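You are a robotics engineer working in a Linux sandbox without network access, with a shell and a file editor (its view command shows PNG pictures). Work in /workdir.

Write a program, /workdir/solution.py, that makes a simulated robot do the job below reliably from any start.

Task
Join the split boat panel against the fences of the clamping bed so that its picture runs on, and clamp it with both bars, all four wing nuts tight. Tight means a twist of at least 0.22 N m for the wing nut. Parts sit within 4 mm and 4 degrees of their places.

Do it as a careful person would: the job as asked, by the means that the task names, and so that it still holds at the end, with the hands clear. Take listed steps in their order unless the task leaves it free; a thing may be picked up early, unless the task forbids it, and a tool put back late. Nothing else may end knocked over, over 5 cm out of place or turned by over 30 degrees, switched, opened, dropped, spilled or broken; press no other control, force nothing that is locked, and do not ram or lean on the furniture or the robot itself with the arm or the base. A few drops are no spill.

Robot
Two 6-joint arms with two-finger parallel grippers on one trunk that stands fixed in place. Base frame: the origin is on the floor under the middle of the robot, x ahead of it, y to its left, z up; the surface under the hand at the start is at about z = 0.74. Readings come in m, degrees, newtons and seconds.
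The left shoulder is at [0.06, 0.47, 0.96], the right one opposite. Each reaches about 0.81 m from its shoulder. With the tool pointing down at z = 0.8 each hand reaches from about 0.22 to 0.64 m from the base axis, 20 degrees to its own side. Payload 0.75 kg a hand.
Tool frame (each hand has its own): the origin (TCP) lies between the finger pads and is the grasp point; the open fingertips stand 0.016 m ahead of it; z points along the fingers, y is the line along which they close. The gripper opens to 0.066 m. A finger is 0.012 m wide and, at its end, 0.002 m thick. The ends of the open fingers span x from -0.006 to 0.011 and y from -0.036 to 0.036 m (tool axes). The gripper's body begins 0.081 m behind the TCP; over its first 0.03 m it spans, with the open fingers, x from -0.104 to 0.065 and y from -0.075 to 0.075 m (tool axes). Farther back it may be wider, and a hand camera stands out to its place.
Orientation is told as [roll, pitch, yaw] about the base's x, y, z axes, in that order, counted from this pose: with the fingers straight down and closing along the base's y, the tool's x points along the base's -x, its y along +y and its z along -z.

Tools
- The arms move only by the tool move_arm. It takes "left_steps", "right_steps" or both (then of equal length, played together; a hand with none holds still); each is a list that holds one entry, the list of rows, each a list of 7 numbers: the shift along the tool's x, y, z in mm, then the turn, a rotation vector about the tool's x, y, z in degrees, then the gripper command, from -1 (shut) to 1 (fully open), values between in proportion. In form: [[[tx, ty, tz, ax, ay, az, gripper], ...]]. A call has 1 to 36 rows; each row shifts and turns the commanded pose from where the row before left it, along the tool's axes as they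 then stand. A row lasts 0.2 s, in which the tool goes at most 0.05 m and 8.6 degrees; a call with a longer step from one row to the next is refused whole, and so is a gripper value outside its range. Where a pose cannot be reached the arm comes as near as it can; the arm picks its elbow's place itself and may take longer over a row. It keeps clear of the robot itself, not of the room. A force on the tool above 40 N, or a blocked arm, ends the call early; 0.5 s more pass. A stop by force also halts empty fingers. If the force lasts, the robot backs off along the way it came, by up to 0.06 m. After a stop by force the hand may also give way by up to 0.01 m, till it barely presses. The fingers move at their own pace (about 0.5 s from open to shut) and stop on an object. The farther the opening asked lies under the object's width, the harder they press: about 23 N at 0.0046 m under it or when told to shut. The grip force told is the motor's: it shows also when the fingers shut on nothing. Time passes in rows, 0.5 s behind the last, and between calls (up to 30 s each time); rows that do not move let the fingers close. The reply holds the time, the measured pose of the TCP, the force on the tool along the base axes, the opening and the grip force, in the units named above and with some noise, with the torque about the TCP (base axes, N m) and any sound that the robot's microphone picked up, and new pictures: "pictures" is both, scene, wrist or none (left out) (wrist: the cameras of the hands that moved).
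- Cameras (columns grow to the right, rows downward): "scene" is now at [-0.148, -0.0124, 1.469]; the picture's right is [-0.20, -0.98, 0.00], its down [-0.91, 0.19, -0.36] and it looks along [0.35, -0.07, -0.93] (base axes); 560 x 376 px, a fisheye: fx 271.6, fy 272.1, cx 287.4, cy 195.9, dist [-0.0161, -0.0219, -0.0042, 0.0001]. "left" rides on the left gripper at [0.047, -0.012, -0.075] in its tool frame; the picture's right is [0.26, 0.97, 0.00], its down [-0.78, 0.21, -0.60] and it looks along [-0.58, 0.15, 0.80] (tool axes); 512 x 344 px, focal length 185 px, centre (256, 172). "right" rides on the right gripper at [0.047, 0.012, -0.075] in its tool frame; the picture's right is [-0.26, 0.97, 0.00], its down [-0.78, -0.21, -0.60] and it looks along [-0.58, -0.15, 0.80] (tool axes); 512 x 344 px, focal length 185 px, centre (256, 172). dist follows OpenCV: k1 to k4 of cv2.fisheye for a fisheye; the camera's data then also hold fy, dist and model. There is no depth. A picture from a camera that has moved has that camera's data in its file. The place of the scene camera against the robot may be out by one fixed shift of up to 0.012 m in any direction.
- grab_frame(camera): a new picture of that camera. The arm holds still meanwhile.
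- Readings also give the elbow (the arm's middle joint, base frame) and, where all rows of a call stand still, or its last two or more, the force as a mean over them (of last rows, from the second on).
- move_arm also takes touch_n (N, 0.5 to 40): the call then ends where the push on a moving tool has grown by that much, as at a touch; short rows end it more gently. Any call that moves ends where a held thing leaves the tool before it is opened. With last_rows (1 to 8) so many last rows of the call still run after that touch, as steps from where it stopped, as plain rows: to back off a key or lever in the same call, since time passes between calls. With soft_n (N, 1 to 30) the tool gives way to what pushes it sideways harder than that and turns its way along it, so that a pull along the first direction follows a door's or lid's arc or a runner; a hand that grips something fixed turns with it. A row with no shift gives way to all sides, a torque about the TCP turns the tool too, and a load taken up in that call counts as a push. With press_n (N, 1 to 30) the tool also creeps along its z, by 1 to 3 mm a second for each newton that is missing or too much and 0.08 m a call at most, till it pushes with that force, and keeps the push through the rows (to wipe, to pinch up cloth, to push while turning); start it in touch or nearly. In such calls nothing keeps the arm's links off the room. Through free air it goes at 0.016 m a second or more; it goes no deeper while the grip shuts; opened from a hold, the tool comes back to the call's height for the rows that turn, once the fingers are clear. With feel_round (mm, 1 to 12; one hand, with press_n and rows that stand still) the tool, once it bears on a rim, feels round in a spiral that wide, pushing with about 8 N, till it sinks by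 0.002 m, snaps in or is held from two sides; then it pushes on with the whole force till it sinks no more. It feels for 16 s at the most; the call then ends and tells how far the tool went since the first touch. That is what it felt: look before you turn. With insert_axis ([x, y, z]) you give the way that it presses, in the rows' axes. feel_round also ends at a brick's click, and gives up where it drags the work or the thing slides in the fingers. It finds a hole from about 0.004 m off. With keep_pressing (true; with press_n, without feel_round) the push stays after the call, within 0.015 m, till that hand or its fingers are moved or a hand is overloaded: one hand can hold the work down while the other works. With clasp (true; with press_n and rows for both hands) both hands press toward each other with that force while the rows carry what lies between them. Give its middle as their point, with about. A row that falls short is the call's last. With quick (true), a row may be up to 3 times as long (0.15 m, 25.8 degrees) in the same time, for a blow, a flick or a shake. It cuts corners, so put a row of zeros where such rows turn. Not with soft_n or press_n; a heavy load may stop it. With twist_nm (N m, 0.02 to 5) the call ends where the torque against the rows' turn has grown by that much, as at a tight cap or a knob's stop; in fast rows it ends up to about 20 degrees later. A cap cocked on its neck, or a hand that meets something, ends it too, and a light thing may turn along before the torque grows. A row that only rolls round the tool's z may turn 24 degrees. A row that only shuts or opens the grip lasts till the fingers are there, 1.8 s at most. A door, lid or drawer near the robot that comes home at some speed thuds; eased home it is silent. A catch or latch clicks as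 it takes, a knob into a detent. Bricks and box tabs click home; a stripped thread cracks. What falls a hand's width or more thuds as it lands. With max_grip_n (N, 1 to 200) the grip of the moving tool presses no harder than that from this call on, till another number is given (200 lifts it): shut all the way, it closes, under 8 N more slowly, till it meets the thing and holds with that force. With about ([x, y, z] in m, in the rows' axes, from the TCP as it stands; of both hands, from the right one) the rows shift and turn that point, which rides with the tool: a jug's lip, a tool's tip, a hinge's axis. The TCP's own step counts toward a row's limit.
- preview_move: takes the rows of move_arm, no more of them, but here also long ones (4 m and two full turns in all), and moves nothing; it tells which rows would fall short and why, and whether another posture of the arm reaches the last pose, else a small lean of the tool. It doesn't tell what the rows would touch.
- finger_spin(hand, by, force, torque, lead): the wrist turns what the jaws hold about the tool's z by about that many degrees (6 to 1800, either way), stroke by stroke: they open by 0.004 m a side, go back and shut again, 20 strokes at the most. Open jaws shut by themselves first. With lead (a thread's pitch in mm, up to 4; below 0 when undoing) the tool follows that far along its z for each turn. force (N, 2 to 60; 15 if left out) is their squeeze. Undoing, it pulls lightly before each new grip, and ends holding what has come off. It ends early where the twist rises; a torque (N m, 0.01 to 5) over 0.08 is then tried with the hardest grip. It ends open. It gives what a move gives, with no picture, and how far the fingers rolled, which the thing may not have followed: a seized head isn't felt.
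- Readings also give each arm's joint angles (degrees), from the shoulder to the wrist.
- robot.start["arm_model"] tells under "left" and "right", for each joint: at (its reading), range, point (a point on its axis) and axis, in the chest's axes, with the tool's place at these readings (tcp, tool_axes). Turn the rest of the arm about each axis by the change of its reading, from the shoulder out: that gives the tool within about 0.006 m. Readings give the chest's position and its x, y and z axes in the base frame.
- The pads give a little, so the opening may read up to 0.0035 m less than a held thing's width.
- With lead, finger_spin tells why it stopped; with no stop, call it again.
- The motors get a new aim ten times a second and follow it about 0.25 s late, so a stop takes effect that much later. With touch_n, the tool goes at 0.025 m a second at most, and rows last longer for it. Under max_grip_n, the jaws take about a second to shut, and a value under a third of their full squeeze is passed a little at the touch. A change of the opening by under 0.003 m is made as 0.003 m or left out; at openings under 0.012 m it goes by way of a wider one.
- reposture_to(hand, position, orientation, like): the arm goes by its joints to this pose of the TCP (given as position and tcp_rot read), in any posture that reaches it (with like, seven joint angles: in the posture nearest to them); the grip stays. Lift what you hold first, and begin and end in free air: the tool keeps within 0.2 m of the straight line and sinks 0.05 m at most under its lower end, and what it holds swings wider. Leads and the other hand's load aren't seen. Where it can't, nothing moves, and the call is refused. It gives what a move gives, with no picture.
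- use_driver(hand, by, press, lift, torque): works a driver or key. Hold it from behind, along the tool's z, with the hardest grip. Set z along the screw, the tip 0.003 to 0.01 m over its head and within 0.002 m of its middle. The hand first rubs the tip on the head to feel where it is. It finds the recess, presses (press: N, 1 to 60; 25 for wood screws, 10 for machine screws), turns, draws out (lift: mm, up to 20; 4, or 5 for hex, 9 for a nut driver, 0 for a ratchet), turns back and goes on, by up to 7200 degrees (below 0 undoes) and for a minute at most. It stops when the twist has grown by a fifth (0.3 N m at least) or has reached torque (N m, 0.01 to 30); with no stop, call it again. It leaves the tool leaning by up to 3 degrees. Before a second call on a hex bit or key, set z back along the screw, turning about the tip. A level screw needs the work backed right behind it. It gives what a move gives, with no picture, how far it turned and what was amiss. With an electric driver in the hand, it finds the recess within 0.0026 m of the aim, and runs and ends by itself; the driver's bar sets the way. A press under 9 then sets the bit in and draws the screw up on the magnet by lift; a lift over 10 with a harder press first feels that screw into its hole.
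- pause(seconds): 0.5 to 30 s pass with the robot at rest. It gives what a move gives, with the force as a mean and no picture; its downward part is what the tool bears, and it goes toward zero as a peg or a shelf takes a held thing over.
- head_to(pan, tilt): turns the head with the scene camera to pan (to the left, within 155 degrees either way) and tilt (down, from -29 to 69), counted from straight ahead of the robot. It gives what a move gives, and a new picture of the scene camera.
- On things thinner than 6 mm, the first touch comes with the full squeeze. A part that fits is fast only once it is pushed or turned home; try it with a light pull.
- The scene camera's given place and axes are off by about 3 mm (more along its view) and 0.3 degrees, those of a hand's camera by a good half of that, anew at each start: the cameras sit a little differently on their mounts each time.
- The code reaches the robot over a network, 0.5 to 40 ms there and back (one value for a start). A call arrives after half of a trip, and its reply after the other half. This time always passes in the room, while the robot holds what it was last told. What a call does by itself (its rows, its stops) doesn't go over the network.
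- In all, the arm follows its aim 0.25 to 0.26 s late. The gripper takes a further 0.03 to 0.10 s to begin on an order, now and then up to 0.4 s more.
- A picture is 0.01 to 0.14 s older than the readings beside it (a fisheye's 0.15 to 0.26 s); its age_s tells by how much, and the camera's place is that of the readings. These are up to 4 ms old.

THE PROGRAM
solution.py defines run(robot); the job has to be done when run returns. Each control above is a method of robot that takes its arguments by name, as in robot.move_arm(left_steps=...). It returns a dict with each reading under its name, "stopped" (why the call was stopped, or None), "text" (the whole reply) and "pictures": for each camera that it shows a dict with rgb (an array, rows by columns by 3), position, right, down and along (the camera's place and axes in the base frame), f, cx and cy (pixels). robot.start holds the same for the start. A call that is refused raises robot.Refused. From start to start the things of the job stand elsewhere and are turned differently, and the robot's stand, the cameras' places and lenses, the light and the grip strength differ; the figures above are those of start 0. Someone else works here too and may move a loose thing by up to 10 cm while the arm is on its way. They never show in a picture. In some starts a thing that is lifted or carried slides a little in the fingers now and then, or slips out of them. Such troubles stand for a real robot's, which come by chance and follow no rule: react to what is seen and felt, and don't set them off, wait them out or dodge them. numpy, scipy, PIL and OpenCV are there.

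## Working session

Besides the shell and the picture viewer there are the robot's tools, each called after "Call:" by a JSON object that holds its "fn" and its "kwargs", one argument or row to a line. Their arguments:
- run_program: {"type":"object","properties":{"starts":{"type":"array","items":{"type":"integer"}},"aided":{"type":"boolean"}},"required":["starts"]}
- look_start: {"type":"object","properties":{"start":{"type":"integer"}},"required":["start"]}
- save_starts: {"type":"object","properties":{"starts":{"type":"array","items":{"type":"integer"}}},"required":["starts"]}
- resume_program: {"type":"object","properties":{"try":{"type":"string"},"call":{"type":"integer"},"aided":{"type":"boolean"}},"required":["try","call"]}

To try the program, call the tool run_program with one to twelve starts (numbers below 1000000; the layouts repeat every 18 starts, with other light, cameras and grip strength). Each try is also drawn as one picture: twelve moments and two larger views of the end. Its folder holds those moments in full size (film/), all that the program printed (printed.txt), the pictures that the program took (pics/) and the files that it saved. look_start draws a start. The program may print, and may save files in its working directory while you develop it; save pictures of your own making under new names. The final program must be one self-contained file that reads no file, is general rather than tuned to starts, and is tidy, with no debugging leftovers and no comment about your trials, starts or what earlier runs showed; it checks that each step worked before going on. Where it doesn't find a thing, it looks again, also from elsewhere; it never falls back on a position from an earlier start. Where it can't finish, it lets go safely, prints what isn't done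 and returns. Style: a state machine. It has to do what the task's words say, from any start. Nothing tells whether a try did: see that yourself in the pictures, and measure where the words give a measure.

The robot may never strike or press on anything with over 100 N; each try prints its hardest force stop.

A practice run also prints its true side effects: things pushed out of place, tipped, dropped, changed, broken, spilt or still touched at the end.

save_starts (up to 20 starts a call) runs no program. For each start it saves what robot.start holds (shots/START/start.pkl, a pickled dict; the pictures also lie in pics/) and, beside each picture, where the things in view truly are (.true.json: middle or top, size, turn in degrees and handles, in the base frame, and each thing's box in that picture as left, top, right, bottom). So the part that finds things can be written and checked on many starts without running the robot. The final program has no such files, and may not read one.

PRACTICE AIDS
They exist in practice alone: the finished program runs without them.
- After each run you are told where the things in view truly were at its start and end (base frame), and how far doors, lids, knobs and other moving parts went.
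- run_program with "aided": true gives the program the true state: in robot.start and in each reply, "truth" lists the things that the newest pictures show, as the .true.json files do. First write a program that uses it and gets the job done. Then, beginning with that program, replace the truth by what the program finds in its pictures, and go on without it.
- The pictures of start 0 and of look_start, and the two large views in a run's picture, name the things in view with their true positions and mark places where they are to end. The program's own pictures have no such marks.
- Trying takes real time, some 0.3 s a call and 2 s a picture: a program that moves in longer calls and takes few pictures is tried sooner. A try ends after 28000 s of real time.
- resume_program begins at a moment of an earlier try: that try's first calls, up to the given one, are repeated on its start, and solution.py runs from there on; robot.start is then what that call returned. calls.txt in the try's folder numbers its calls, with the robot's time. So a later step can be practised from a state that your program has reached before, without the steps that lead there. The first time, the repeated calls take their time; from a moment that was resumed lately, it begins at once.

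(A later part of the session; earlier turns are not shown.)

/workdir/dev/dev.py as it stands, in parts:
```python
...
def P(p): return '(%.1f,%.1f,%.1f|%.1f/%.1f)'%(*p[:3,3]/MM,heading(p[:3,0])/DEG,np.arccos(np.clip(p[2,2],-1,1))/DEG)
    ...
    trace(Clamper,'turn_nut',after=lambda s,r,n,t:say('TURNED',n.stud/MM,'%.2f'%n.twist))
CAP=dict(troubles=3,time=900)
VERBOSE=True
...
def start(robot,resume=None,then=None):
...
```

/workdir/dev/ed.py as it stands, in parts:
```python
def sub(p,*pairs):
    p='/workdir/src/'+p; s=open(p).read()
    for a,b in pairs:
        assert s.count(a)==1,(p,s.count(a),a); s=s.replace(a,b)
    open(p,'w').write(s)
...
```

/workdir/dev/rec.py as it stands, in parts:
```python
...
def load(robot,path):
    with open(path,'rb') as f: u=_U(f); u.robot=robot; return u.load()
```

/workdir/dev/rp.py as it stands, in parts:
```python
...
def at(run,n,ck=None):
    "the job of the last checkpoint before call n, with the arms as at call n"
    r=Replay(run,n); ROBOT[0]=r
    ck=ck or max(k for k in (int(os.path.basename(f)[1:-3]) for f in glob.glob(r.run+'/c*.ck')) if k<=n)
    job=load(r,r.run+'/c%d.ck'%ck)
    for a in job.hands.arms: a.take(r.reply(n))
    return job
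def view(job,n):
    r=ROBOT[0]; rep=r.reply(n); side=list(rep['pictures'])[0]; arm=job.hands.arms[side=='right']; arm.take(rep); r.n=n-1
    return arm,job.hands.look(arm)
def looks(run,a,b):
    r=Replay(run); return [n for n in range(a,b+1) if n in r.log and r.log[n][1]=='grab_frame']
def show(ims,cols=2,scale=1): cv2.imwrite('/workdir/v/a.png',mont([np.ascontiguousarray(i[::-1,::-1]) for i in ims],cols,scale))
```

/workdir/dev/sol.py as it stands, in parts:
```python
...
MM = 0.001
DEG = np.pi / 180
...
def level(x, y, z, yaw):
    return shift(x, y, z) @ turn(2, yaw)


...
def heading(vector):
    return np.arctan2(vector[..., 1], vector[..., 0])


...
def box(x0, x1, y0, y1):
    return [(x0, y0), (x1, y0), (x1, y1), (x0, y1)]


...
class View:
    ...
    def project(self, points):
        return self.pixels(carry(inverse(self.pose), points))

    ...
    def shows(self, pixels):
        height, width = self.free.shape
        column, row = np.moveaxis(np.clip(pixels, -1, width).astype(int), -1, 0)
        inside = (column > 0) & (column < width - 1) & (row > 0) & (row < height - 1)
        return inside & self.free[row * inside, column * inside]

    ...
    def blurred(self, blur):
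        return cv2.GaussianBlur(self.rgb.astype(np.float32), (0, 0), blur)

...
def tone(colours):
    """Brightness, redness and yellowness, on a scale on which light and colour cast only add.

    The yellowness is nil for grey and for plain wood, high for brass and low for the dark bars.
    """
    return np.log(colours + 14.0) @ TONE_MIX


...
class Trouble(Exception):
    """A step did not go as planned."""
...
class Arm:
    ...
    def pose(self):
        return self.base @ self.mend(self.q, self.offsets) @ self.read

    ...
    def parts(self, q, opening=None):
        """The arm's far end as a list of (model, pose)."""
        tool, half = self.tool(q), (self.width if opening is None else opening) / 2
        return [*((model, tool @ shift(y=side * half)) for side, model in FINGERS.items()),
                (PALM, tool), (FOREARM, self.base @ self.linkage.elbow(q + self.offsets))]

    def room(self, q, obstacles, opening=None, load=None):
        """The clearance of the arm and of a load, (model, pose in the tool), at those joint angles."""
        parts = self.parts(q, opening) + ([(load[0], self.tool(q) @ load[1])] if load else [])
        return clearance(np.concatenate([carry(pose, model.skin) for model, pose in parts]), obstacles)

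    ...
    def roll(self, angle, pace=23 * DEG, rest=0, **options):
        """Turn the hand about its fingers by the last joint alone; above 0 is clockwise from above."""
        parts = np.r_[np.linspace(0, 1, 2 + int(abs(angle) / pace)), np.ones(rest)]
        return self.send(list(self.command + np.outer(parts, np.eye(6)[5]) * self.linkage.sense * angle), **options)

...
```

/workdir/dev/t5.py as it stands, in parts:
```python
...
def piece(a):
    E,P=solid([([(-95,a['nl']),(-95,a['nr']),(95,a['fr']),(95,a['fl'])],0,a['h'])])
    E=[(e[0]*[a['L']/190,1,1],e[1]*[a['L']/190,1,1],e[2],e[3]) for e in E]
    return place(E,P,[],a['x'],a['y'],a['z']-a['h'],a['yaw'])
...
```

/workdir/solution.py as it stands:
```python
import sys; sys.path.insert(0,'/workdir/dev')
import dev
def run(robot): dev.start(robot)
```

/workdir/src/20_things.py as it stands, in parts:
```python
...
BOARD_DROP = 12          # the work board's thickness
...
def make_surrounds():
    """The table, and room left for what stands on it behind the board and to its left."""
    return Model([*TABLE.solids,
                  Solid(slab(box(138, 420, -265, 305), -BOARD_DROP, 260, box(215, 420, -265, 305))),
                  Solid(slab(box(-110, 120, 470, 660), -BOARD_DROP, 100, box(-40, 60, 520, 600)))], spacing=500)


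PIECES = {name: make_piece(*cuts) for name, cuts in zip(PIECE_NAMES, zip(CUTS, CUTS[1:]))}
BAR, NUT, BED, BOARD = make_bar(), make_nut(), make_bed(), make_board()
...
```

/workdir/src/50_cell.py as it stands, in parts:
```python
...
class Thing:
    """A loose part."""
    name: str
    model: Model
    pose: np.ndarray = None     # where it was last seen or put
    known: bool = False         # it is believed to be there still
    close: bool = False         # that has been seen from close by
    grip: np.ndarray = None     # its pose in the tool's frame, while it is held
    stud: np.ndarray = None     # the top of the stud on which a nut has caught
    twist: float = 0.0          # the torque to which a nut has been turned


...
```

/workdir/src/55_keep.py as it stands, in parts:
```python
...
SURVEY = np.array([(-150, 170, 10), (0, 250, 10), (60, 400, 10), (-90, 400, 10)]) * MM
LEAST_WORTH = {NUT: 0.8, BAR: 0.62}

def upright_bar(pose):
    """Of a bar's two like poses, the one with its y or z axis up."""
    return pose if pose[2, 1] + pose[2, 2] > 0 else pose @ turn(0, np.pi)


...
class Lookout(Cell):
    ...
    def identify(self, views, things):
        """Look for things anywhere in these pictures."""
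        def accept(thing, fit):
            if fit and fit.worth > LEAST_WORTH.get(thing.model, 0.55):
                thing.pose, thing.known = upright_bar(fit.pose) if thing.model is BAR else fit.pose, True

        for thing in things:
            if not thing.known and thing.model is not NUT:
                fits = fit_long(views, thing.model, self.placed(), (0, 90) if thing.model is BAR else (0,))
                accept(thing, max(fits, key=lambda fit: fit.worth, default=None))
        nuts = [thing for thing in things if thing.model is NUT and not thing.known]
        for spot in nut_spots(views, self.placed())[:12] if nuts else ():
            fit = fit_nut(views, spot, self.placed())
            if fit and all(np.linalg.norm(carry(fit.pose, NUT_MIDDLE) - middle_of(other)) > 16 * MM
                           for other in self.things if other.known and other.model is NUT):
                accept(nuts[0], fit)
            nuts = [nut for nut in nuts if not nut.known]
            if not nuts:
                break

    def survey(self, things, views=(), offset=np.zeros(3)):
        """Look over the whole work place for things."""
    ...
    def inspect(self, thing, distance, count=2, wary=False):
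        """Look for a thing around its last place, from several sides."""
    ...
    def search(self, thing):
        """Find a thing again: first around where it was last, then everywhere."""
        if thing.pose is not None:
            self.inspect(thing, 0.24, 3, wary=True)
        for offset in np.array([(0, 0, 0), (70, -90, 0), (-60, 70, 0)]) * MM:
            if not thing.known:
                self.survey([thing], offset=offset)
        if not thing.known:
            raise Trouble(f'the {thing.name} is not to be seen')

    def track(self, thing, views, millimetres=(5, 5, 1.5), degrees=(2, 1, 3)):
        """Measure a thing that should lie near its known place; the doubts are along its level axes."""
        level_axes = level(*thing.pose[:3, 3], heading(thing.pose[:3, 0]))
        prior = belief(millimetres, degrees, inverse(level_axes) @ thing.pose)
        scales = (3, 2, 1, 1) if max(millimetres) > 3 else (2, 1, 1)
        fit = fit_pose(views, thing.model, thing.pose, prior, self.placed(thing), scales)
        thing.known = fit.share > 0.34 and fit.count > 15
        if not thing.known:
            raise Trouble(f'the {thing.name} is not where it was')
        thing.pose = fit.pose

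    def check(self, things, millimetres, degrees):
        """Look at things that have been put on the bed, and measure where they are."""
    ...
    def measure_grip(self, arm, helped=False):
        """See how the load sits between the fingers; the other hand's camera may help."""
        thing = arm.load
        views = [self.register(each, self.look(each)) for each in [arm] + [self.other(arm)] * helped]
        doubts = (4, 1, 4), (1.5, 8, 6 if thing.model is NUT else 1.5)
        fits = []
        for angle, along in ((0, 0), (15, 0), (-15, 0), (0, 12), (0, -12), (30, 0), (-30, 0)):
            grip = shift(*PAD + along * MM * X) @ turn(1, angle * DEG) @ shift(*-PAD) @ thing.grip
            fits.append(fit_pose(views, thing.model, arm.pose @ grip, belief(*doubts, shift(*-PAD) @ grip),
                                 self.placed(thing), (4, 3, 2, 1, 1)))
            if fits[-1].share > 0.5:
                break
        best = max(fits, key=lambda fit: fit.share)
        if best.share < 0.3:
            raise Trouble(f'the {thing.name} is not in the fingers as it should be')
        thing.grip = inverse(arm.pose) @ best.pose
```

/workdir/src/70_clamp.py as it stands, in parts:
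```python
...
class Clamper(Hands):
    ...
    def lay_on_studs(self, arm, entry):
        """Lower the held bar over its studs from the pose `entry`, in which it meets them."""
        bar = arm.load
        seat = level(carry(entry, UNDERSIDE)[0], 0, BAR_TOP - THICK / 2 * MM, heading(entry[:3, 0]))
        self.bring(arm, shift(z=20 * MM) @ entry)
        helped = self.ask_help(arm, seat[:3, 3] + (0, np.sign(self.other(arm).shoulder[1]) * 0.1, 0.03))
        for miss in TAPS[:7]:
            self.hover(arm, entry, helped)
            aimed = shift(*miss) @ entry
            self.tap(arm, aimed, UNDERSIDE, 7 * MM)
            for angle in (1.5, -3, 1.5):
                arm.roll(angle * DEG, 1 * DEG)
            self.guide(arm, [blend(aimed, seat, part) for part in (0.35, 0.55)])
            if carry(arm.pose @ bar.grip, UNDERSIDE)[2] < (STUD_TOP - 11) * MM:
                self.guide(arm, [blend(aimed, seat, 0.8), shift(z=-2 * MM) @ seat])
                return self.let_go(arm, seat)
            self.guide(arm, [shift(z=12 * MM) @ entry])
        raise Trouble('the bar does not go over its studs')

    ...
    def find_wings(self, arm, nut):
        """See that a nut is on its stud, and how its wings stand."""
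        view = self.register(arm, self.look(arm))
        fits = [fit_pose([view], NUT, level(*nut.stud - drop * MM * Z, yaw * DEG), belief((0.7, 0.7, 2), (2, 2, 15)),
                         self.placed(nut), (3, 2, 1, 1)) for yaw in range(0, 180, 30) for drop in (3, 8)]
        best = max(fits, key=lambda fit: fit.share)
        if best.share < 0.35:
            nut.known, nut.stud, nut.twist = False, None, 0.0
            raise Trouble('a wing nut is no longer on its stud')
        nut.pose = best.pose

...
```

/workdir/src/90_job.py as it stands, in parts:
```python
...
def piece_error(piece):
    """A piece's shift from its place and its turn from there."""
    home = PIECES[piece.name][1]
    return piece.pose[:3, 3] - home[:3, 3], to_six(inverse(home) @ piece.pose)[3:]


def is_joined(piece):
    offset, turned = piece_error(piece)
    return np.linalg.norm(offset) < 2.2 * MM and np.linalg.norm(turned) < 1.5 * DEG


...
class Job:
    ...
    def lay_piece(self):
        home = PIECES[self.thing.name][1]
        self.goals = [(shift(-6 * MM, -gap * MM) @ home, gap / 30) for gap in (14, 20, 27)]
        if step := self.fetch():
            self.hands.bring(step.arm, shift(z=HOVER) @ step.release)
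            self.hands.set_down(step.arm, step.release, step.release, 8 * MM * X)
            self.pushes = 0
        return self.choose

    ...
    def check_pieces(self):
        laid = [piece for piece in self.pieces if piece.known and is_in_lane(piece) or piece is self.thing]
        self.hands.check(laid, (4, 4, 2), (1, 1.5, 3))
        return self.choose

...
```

```bash
cd /workdir/dev; python3 - <<'E'
import pickle,glob
for r in ('017_start0','018_start26'):
    k=pickle.load(open('/workdir/runs/%s/log.pkl'%r,'rb')); print(r,len(k[1]),[x[1][:4] for x in k[1][:12]],k[2].keys(), len(glob.glob('/workdir/runs/%s/pics/*.png'%r)))
E
ls ../runs; cat ../runs/017_start0/solution.py
```

```text
017_start0 3 ['move', 'move', 'head'] dict_keys([]) 4
018_start26 1194 ['move', 'move', 'head', 'move', 'grab', 'move', 'move', 'grab', 'move', 'grab', 'move', 'grab'] dict_keys([]) 534
002_start1
003_start0
004_start0
004_start4
005_start0
006_start0
007_start0
008_start2
009_start14
009_start15
009_start2
009_start6
009_start8
009_start9
010_start2
011_start2
012_start2
013_start2
014_start2
015_start2
016_start2
017_start0
017_start1
017_start11
017_start13
017_start14
017_start17
017_start3
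017_start4
017_start5
017_start6
017_start8
017_start9
018_start18
018_start21
018_start23
018_start26
019_start36
019_start37
019_start39
019_start40
019_start41
019_start48
import sys; sys.path.insert(0,'/workdir/dev')
from ex import *
def run(robot):
  with recorded(robot) as robot:
    c=Cell(robot)
    for a in sorted(c.arms,key=lambda a:-a.linkage.shoulder[1]): c.park(a)
    robot.head_to(pan=0,tilt=45)
    print(robot.t)
```

```bash
cd /workdir/dev; (python3 ev.py 018_start18 018_start21 018_start23 018_start26 019_start36 > ../v/e1.txt 2>&1 &  python3 ev.py 019_start37 019_start39 019_start40 019_start41 019_start48 > ../v/e2.txt 2>&1; wait); cat ../v/e1.txt ../v/e2.txt
```

```text
== 018_start18 17s missing []
    sprig  (72.3,288.9,22.2|-135.9/104.6) worth 0.56 s0.36 err [59.  0.  9.] true -90/0
    wing n (-55.5,-383.0,8.4|9.2/90.9) worth 1.58 s0.88 err [-2. -1. -1.] true 8/90
    wing n (22.6,-396.9,8.2|-166.2/90.8) worth 1.44 s0.86 err [-0. -1. -1.] true -166/90
    wing n (-37.6,415.7,-2.6|-85.7/88.7) worth 1.67 s0.88 err [-2.  1.  1.] true -86/90
    wing n (111.9,378.9,7.3|48.8/89.3) worth 1.33 s0.79 err [-0. -0. -2.] true 48/90
== 018_start21 22s missing []
    wing n (-136.5,-381.2,9.4|-156.6/86.9) worth 1.75 s0.95 err [ 0. -0.  1.] true 23/90
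    wing n (70.3,-347.6,8.1|-63.2/89.4) worth 1.39 s0.77 err [-0. -0. -1.] true -63/90
    wing n (-57.2,382.6,8.0|80.3/89.6) worth 1.61 s0.90 err [-1.  1. -1.] true -100/90
    sprig  (71.6,290.7,25.0|-136.1/115.1) worth 0.64 s0.34 err [59.  2. 10.] true -90/0
    wing n (-6.4,370.1,9.7|56.9/90.2) worth 1.63 s0.86 err [-0.  1.  1.] true 57/90
== 018_start23 21s missing []
    wing n (69.8,396.2,8.3|-5.0/90.1) worth 1.40 s0.81 err [ 1.  0. -1.] true -5/90
    wing n (-138.8,336.6,8.4|126.9/92.5) worth 1.68 s0.93 err [ 1.  1. -1.] true 129/90
    sprig  (62.6,290.2,27.5|33.7/143.9) worth 0.67 s0.35 err [58.  0.  8.] true -90/0
    wing n (-81.5,-374.8,9.5|3.8/94.3) worth 1.70 s0.92 err [-0. -2. -0.] true -177/90
    wing n (101.5,-383.9,8.9|29.6/92.2) worth 1.55 s0.87 err [ 0. -1. -1.] true 28/90
== 018_start26 19s missing ['sun piece']
    sun pi (109.5,-416.8,4.5|-173.3/20.4) worth 0.30 s0.32 err [ 1. -4. -1.] true 97/22
    sun pi (69.6,-354.0,10.3|-179.6/91.1) worth 1.58 s0.83 err [-39.  71.   4.] true 97/22
    sprig  (-20.1,356.0,8.9|167.6/93.4) worth 1.66 s0.93 err [-22.  71.  -2.] true -90/0
    wing n (74.9,351.8,9.9|148.2/97.6) worth 1.37 s0.77 err [ 0. -0. -1.] true 150/90
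    wing n (-123.5,-306.6,9.0|31.7/85.2) worth 1.58 s0.83 err [-0. -1.  1.] true 30/90
== 019_start36 19s missing []
    sprig  (73.9,290.1,22.0|48.4/97.3) worth 0.50 s0.29 err [60.  1. 11.] true -90/0
    wing n (22.5,-397.0,9.3|-165.9/90.2) worth 1.51 s0.89 err [-0. -1.  0.] true -166/90
    wing n (-37.8,415.8,-3.1|-86.1/89.2) worth 1.68 s0.89 err [-2.  1.  0.] true -86/90
    wing n (-55.4,-383.1,8.7|8.8/90.4) worth 1.70 s0.93 err [-2. -1. -0.] true 8/90
    wing n (112.0,378.9,6.7|48.5/89.9) worth 1.28 s0.78 err [-0. -0. -2.] true 48/90
== 019_start37 15s missing []
    wing n (80.9,389.6,8.8|-70.5/88.1) worth 1.40 s0.84 err [-0.  1.  0.] true -70/90
    sun pi (23.5,-392.7,10.3|167.3/95.7) worth 1.61 s0.85 err [ 21. -93.  -1.] true -90/0
    wing n (-28.4,384.5,8.4|77.6/90.6) worth 1.68 s0.92 err [-1.  1. -1.] true 77/90
    wing n (-130.7,-344.2,10.1|-153.3/90.5) worth 1.50 s0.82 err [1. 2. 1.] true -153/90
== 019_start39 19s missing []
    wing n (-135.9,-381.4,9.0|-156.6/85.2) worth 1.65 s0.86 err [ 1. -0.  1.] true 23/90
    wing n (71.5,-347.7,10.0|117.5/92.6) worth 1.58 s0.85 err [ 1. -0.  0.] true -63/90
    wing n (-57.6,382.7,8.6|-99.4/89.4) worth 1.72 s0.97 err [-1.  1. -0.] true -100/90
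    sprig  (70.5,288.8,24.7|39.7/112.8) worth 0.52 s0.27 err [59.  1. 10.] true -90/0
    wing n (-7.4,370.0,8.9|57.8/92.2) worth 1.68 s0.92 err [-1.  1. -1.] true 57/90
== 019_start40 19s missing []
    wing n (-91.1,-409.6,2.7|-22.2/121.0) worth 1.32 s0.59 err [-2. -1.  2.] true -20/126
    wing n (49.7,374.5,9.4|45.7/92.1) worth 1.60 s0.84 err [-2.  0. -0.] true 44/90
    wing n (-119.0,418.8,-1.2|-39.9/91.7) worth 1.55 s0.82 err [-1.  1.  0.] true -39/87
    wing n (71.4,-339.2,10.0|51.8/89.4) worth 1.62 s0.87 err [-0. -1.  1.] true 51/90
== 019_start41 17s missing []
    wing n (69.6,396.2,9.1|175.0/90.6) worth 1.42 s0.82 err [ 1.  0. -0.] true -5/90
    wing n (-138.9,336.5,9.0|127.2/91.1) worth 1.69 s0.90 err [ 1.  1. -0.] true 129/90
    wing n (-81.2,-374.3,9.9|-175.8/93.9) worth 1.68 s0.89 err [-0. -1.  0.] true -177/90
    sprig  (59.8,307.2,11.2|27.3/46.9) worth 0.65 s0.39 err [56.  2.  9.] true -90/0
    wing n (102.4,-384.0,8.9|-151.2/83.0) worth 1.29 s0.70 err [ 1. -1.  1.] true 28/90
== 019_start48 23s missing []
    sprig  (110.3,292.9,8.6|170.4/0.4) worth 0.66 s0.67 err [ 0.  3. -1.] true 80/0
    wing n (67.8,-388.9,10.4|52.7/90.4) worth 1.65 s0.92 err [-1.  0.  1.] true -128/90
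    wing n (-54.7,341.0,8.1|-107.8/91.1) worth 1.62 s0.90 err [-1.  0. -1.] true 72/90
    wing n (-26.4,-417.6,-0.5|159.6/87.2) worth 1.51 s0.82 err [-0.  1.  2.] true 158/87
    wing n (105.9,358.3,7.7|-55.4/90.5) worth 1.38 s0.77 err [-0.  0. -1.] true 126/90
```

View /workdir/runs/019_start41/film.png

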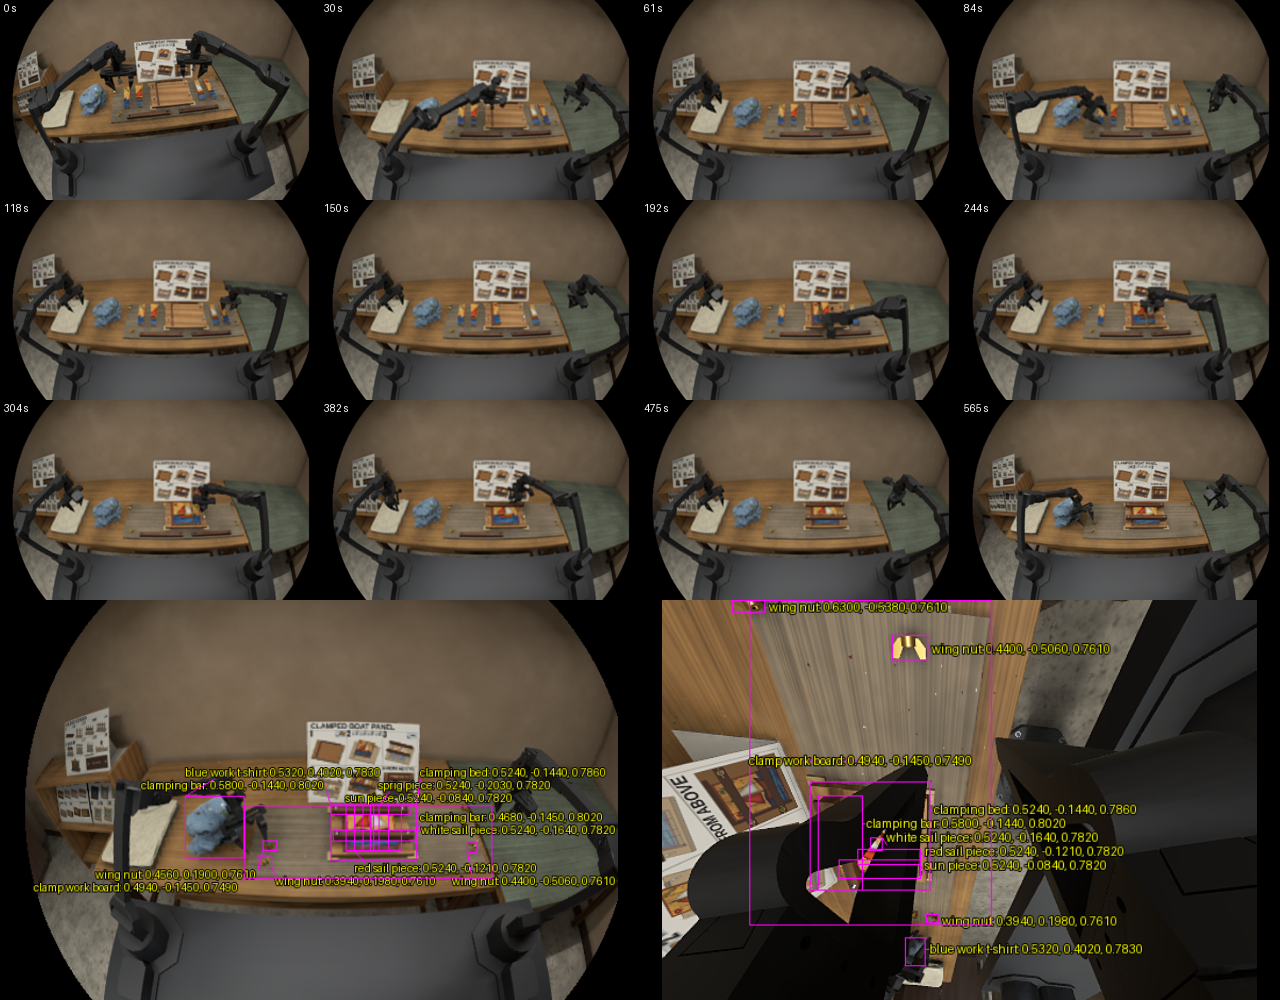

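```bash
cd /workdir/runs/019_start41; ls film; python3 - <<'E'
import cv2,glob
f=sorted(glob.glob('film/*'))
a=[cv2.imread(x) for x in f]; print([x.shape for x in a if x is not None])
import numpy as np
ims=[cv2.resize(i[150:330,20:260],None,fx=3,fy=3,interpolation=cv2.INTER_CUBIC) for i in (a[0],a[-1]) if i is not None]
cv2.imwrite('/workdir/v/a.png',np.hstack(ims))
E
cd /workdir/dev; python3 - <<'E'
from rp import *
job=at('019_start41',334); a=job.hands.arms[0]; print(a.q/DEG,P(a.pose),[P(p) for m,p in a.parts(a.q)], a.room(a.q,[(SURROUNDS,ORIGIN)]))
E
```

```text
00_0s.png
01_30s.png
02_61s.png
03_84s.png
04_118s.png
05_150s.png
06_192s.png
07_244s.png
08_304s.png
09_382s.png
10_475s.png
11_565s.png
[(400, 640, 3), (400, 640, 3), (400, 640, 3), (400, 640, 3), (400, 640, 3), (400, 640, 3), (400, 640, 3), (400, 640, 3), (400, 640, 3), (400, 640, 3), (400, 640, 3), (400, 640, 3)]
[20.77 38.9  86.89 32.6  74.22 44.26] (-102.5,367.0,61.5|-146.1/146.3) ['(-84.2,342.2,63.6|-146.1/146.3)', '(-120.8,391.8,59.5|-146.1/146.3)', '(-102.5,367.0,61.5|-146.1/146.3)', '(-246.1,529.1,404.3|158.8/126.1)'] 0.03
```

View /workdir/v/a.png

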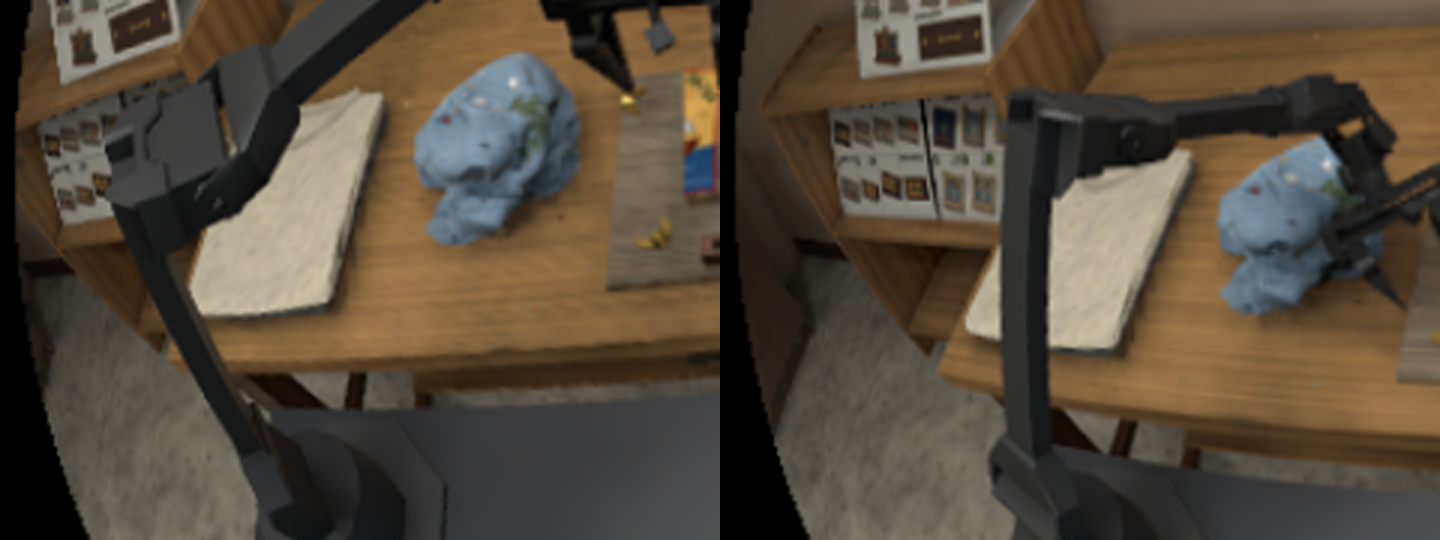

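```bash
cd /workdir/dev; cat > o7.py <<'E'
from rp import *
run='019_start41'
job=at(run,334); h=job.hands
G=np.stack(np.meshgrid(np.arange(-200,200,5),np.arange(380,720,5),np.arange(-10,160,5),indexing='ij'),-1)*MM
alive=np.ones(G.shape[:3],bool); cnt=np.zeros(G.shape[:3]); ims=[]
for n in looks(run,1,334):
    arm,v=view(job,n)
    if arm.side!='left': continue
    px=v.project(G); ok=v.shows(px)&((G-v.pose[:3,3])@v.pose[:3,2]>.03)
    T=tone(v.blurred(1.5))-v.tint; blue=(T[...,1]<-0.0)|(T[...,0]<3.6)
    blue=cv2.morphologyEx(np.uint8(blue),cv2.MORPH_CLOSE,np.ones((15,15),np.uint8))>0
    c=np.clip(px[...,0],0,511).astype(int); r=np.clip(px[...,1],0,343).astype(int)
    alive&=~(ok&~blue[r,c]); cnt+=ok
    if ok.mean()>.3: ims.append(np.where(blue[...,None],v.rgb//2+100,v.rgb)[...,::-1].astype(np.uint8))
alive&=cnt>=3
top=np.where(alive,G[...,2]/MM,-99).max(2)
print('    ',' '.join('%4d'%y for y in range(380,720,20)))
for i in range(0,80,4): print('%4d'%(-200+5*i),' '.join('%4d'%t if t>-99 else '   .' for t in top[i,::4]))
show(ims[:12],4,.7)
E
python3 o7.py
```

```text
      380  400  420  440  460  480  500  520  540  560  580  600  620  640  660  680  700
-200    .    .    .    .    .    .    .    .    .    .    .    .    .    .    .    .    .
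-180    .    .    .    .    .    .    .    .    .    .    .    .    .    .    .    .    .
-160    .    .    .    .    .    .    .    .    .    .    .    .    .    .    .    .    .
-140    .    .    .    .    .    .    .    .    .    .    .    .    .    .    .    .    .
-120    .    .    .    .    .    .    .    .    .    .    .    .    .    .    .    .    .
-100    .    .    .    .    .    .    .    .   15   25   10   -5    .    .    .    .    .
 -80    .    .    .    .    .    .    .  105  100   90   50   20    0    .    .    .    .
 -60    .    .    .    .    .   55  130  120  110  100   95   90   40   10  -10    .    .
 -40    .    .    .    .    .  115  135  125  120  115  110  100   90   80   30    .    .
 -20    .    .    .  130   45  130  120  130  130  125  120  110   95   85   65   50    0
   0    .    .    .    .   85  130  130  125  125  130  115  100   75   50   30   10   -5
  20    .    .    .    .   50  125  125  125  120  120  100   85   65   45   25   10  -10
  40    .    .    .    .   55  110  115  115  115  110  100   80   60   40   25    5    .
  60    .    .    .    .   40   90  110  110  105  100   90   85   65   45   25   10  -10
  80    .    .    .    .    .   70   95   80   75   65   75   60   45   30   15    0    .
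 100    .    .    .    .    .    .    0   -5    .    .    .    .    .    .    .    .    .
 120    .    .    .    .    .    .    .    .    .    .    .    .    .    .    .    .    .
 140    .    .    .    .    .    .    .    .    .    .    .    .    .    .    .    .    .
 160    .    .    .    .    .    .    .    .    .    .    .    .    .    .    .    .    .
 180    .    .    .    .    .    .    .    .    .    .    .    .    .    .    .    .    .
```

```bash
cd /workdir/dev; python3 - <<'E'
from ed import *
sub('20_things.py',("box(-110, 120, 470, 660), -BOARD_DROP, 100, box(-40, 60, 520, 600)","box(-110, 110, 445, 700), -BOARD_DROP, 130, box(-70, 70, 470, 620)"))
sub('55_keep.py',("LEAST_WORTH = {NUT: 0.8, BAR: 0.62}","LEAST_WORTH = {NUT: 1.0, BAR: 0.62}"),
("""            if fit and fit.worth > LEAST_WORTH.get(thing.model, 0.55):
                thing.pose, thing.known = upright_bar(fit.pose) if thing.model is BAR else fit.pose, True
""","""            least = LEAST_WORTH.get(thing.model, 0.55)
            if fit and fit.worth > least - 0.3:
                thing.pose, thing.known = upright_bar(fit.pose) if thing.model is BAR else fit.pose, fit.worth > least
"""),
('''"""Look for things anywhere in these pictures."""''','''"""Look for things anywhere in these pictures.  A doubtful find is only noted as a place to look at."""'''),
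("""        if thing.pose is not None:
            self.inspect(thing, 0.24, 3, wary=True)
        for offset in np.array([(0, 0, 0), (70, -90, 0), (-60, 70, 0)]) * MM:
            if not thing.known:
                self.survey([thing], offset=offset)
        if not thing.known:
            raise Trouble(f'the {thing.name} is not to be seen')
""","""        for offset in np.array([(0, 0, 0), (70, -90, 0), (-60, 70, 0)]) * MM:
            if thing.pose is not None:
                self.inspect(thing, 0.24, 3, wary=True)
            if not thing.known:
                self.survey([thing], offset=offset)
            if thing.known:
                return
        raise Trouble(f'the {thing.name} is not to be seen')
"""),
("thing.known = fit.share > 0.34 and fit.count > 15","thing.known = fit.share > (0.5 if thing.model is NUT else 0.34) and fit.count > 15"),
("""            if fits[-1].share > 0.5:
                break
""","""            if fits[-1].share > least + 0.25:
                break
"""),
("        fits = []\n        for angle","        fits, least = [], 0.45 if thing.model is NUT else 0.22\n        for angle"),
("if best.share < 0.3:","if best.share < least:"))
sub('70_clamp.py',("""            for angle in (1.5, -3, 1.5):
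                arm.roll(angle * DEG, 1 * DEG)
""","""            for angle in (1, -2, 1):
                arm.roll(angle * DEG, 1 * DEG)
"""),("best.share < 0.35","best.share < 0.5"))
sub('50_cell.py',("""    stud: np.ndarray""","""    checks: int = 0             # how often it has been measured at its place
    stud: np.ndarray"""))
sub('90_job.py',
("""    offset, turned = piece_error(piece)
    return np.linalg.norm(offset) < 2.2 * MM and np.linalg.norm(turned) < 1.5 * DEG
""",'''    """Whether a piece is home.  One that has often been pushed and measured may be a little farther off."""
    offset, turned = piece_error(piece)
    limit = min(1.6 + 0.35 * piece.checks, 3)
    return np.linalg.norm(offset) < limit * MM and np.linalg.norm(turned) < 0.8 * limit * DEG
'''),
("""        self.hands.check(laid, (4, 4, 2), (1, 1.5, 3))
""","""        for piece in laid:
            piece.pose = level(*piece.pose[:2, 3], PIECES[piece.name][1][2, 3], heading(piece.pose[:3, 0]))
            piece.checks += 1
        self.hands.check(laid, (4, 4, 0.15), (0.2, 0.1, 3))
"""),
("            self.pushes = 0\n","            self.pushes = self.thing.checks = 0\n"))
E
sh build.sh
cat > ../solution.py <<'E'
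import sys; sys.path.insert(0,'/workdir/dev')
import dev
def run(robot):
    if robot.start['time_s']>0: dev.start(robot,resume=('019_start41',274))
    else: dev.start(robot)
E
sed -i 's/CAP=dict(troubles=3,time=900)/CAP=dict(troubles=4,time=800)/' dev.py; python3 -c "import dev"
```

```text
(no output)
```

Call:
{"fn": "resume_program", "kwargs": {
  "try": "019_start41",
  "call": 274,
  "aided": true
}}

```text
start 41: the program ran to its end; ended at 454 s after 10 calls; force stops 0; side effects: none; picture: runs/020_start41/film.png
truly, at the start (base frame, m): sun piece middle [0.528, -0.433, 0.762], turned -90.0 degrees; red sail piece middle [0.528, 0.066, 0.762], turned -90.0 degrees; white sail piece middle [0.528, -0.35, 0.762], turned -90.0 degrees; sprig piece middle [0.528, 0.152, 0.762], turned -90.0 degrees; clamping bar middle [0.368, 0.015, 0.762], turned -90.0 degrees; clamping bar middle [0.368, -0.305, 0.762], turned -90.0 degrees; wing nut middle [0.592, 0.239, 0.761], turned -5.0 degrees; wing nut middle [0.393, 0.198, 0.761], turned 128.0 degrees; wing nut middle [0.44, -0.506, 0.761], turned -177.0 degrees; clamping bed middle [0.523, -0.145, 0.786], turned -90.0 degrees; clamp work board middle [0.493, -0.145, 0.749], turned -90.0 degrees; blue work t-shirt middle [0.532, 0.402, 0.784], its own corners (two of the hem, then the upper outer ends) [[0.626, 0.41, 0.744], [0.522, 0.383, 0.742], [0.613, 0.531, 0.752], [0.601, 0.343, 0.741]], the middle of its top edge [0.422, 0.434, 0.744], 12% lying open
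truly, at the end (base frame, m): sun piece middle [0.525, -0.084, 0.782], turned -90.0 degrees; red sail piece middle [0.524, -0.121, 0.782], turned -90.0 degrees; white sail piece middle [0.524, -0.164, 0.782], turned -90.0 degrees; sprig piece middle [0.524, -0.203, 0.782], turned -90.0 degrees; clamping bar middle [0.469, -0.145, 0.802], turned 90.0 degrees; clamping bar middle [0.58, -0.144, 0.802], turned 90.0 degrees; wing nut middle [0.592, 0.239, 0.761], turned -5.0 degrees; wing nut middle [0.394, 0.198, 0.761], turned 128.0 degrees; wing nut middle [0.44, -0.506, 0.761], turned -177.0 degrees; clamping bed middle [0.524, -0.144, 0.786], turned -90.0 degrees; clamp work board middle [0.494, -0.145, 0.749], turned -90.0 degrees; clamp leaflet middle [0.774, -0.136, 0.873], turned -90.0 degrees; blue work t-shirt middle [0.532, 0.402, 0.784], its own corners (two of the hem, then the upper outer ends) [[0.626, 0.41, 0.744], [0.522, 0.383, 0.742], [0.613, 0.531, 0.752], [0.601, 0.343, 0.741]], the middle of its top edge [0.422, 0.434, 0.744], 12% lying open; folded work t-shirt middle [0.513, 0.746, 0.769], turned -89.0 degrees; folded work t-shirt middle [0.53, 0.751, 0.749], turned -91.0 degrees
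```

```bash
cd /workdir/runs; cat 020_start41/out.txt | cut -c1-220
```

```text
 274     0 push sun piece [1. 0. 0.] 1.5
 276   445     settle [-0.3  -0.44 -1.41] 0.5
 278   447     settle [-1.53 -0.57 -4.08] 0.2
 282   452   by right lean 0
 284   454   register [0.37 0.28 0.29 0.09 0.32 0.04] s0.56 n119
 284   454   track sun piece (0.3,63.2,30.0|-0.2/0.0) s0.66 n65  TRUE (1,60,30|-90/0)
 284   454   track red sail piece (-0.1,21.5,30.0|-0.7/0.0) s0.59 n125  TRUE (0,23,30|-90/0)
 284   454   track white sail piece (-0.0,-20.9,30.0|-0.1/0.0) s0.62 n135  TRUE (0,-20,30|-90/0)
 284   454   track sprig piece (-0.3,-60.2,30.0|0.2/0.0) s0.50 n23  TRUE (0,-59,30|-90/0)
 284   454 push white sail piece [0. 1. 0.] 1.5
Trouble: neither arm can push the white sail piece.
 284   454 recover s0.50 n23
 284   454 push white sail piece [0. 1. 0.] 1.5
Trouble: neither arm can push the white sail piece.
 284   454 recover s0.50 n23
 284   454 push white sail piece [0. 1. 0.] 1.5
Trouble: neither arm can push the white sail piece.
 284   454 recover s0.50 n23
 284   454 push white sail piece [0. 1. 0.] 1.5
Trouble: neither arm can push the white sail piece.
 284   454 recover s0.50 n23
 284   454 push white sail piece [0. 1. 0.] 1.5
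Trouble: neither arm can push the white sail piece.
 284   454 recover s0.50 n23
Traceback (most recent call last):
  File "/workdir/dev/rec.py", line 21, in recorded
    try: yield r
         ^^^^^^^
  File "/workdir/dev/dev.py", line 67, in start
    (then or (lambda j:j.run(j.choose)))(job)
    ~~~~~~~~~~~~~~~~~~~~~~~~~~~~~~~~~~~~^^^^^
  File "/workdir/dev/dev.py", line 67, in <lambda>
    (then or (lambda j:j.run(j.choose)))(job)
                       ~~~~~^^^^^^^^^^
  File "/workdir/dev/sol.py", line 1821, in run
    state = state()
  File "/workdir/dev/dev.py", line 11, in g
    if before: before(s,*a,**k)
               ~~~~~~^^^^^^^^^^
  File "/workdir/dev/dev.py", line 47, in rec
    if LAST['troubles']>CAP['troubles']: raise RuntimeError('dev cap')
                                         ^^^^^^^^^^^^^^^^^^^^^^^^^^^^^
RuntimeError: dev cap
real 32 cpu 8
```

```bash
cd /workdir; ls; ls src dev runs | head -80; wc -l src/*; cat solution.py
```

```text
dev
layouts.txt
pics
runs
shots
solution.py
src
src_bak1
start0
v
dev:
004_start0.bedviews
004_start0.sfm
004_start4.bedviews
004_start4.sfm
__pycache__
a1.py
a2.py
base.py
build.sh
dbg.py
dev.py
e1.py
ed.py
ev.py
ex.py
f1.py
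f2.py
f3.py
f4.py
g1.py
g2.py
g3.py
g4.py
geo.py
geo2.py
kin.py
mont.py
n1.py
n2.py
o1.py
o2.py
o3.py
o4.py
o5.py
o6.py
o7.py
p1.py
p2.py
p3.py
p4.py
r1.py
rec.py
rp.py
s1.py
s2.py
s3.py
s4.py
s5.py
s6.py
s7.py
sfm.py
sol.py
t1.py
t10.py
t11.py
t2.py
t3.py
t4.py
t5.py
t6.py
t7.py
t8.py
t9.py

runs:
002_start1
003_start0
004_start0
004_start4
005_start0
006_start0
007_start0
008_start2
009_start14
009_start15
009_start2
009_start6
009_start8
009_start9
  115 src/00_head.py
  125 src/10_solids.py
  141 src/20_things.py
  170 src/30_vision.py
   60 src/32_search.py
  156 src/34_find.py
  271 src/40_arm.py
  205 src/50_cell.py
  118 src/55_keep.py
  154 src/60_plan.py
  113 src/65_hands.py
  147 src/70_clamp.py
  195 src/90_job.py
 1970 total
import sys; sys.path.insert(0,'/workdir/dev')
import dev
def run(robot):
    if robot.start['time_s']>0: dev.start(robot,resume=('019_start41',274))
    else: dev.start(robot)
```

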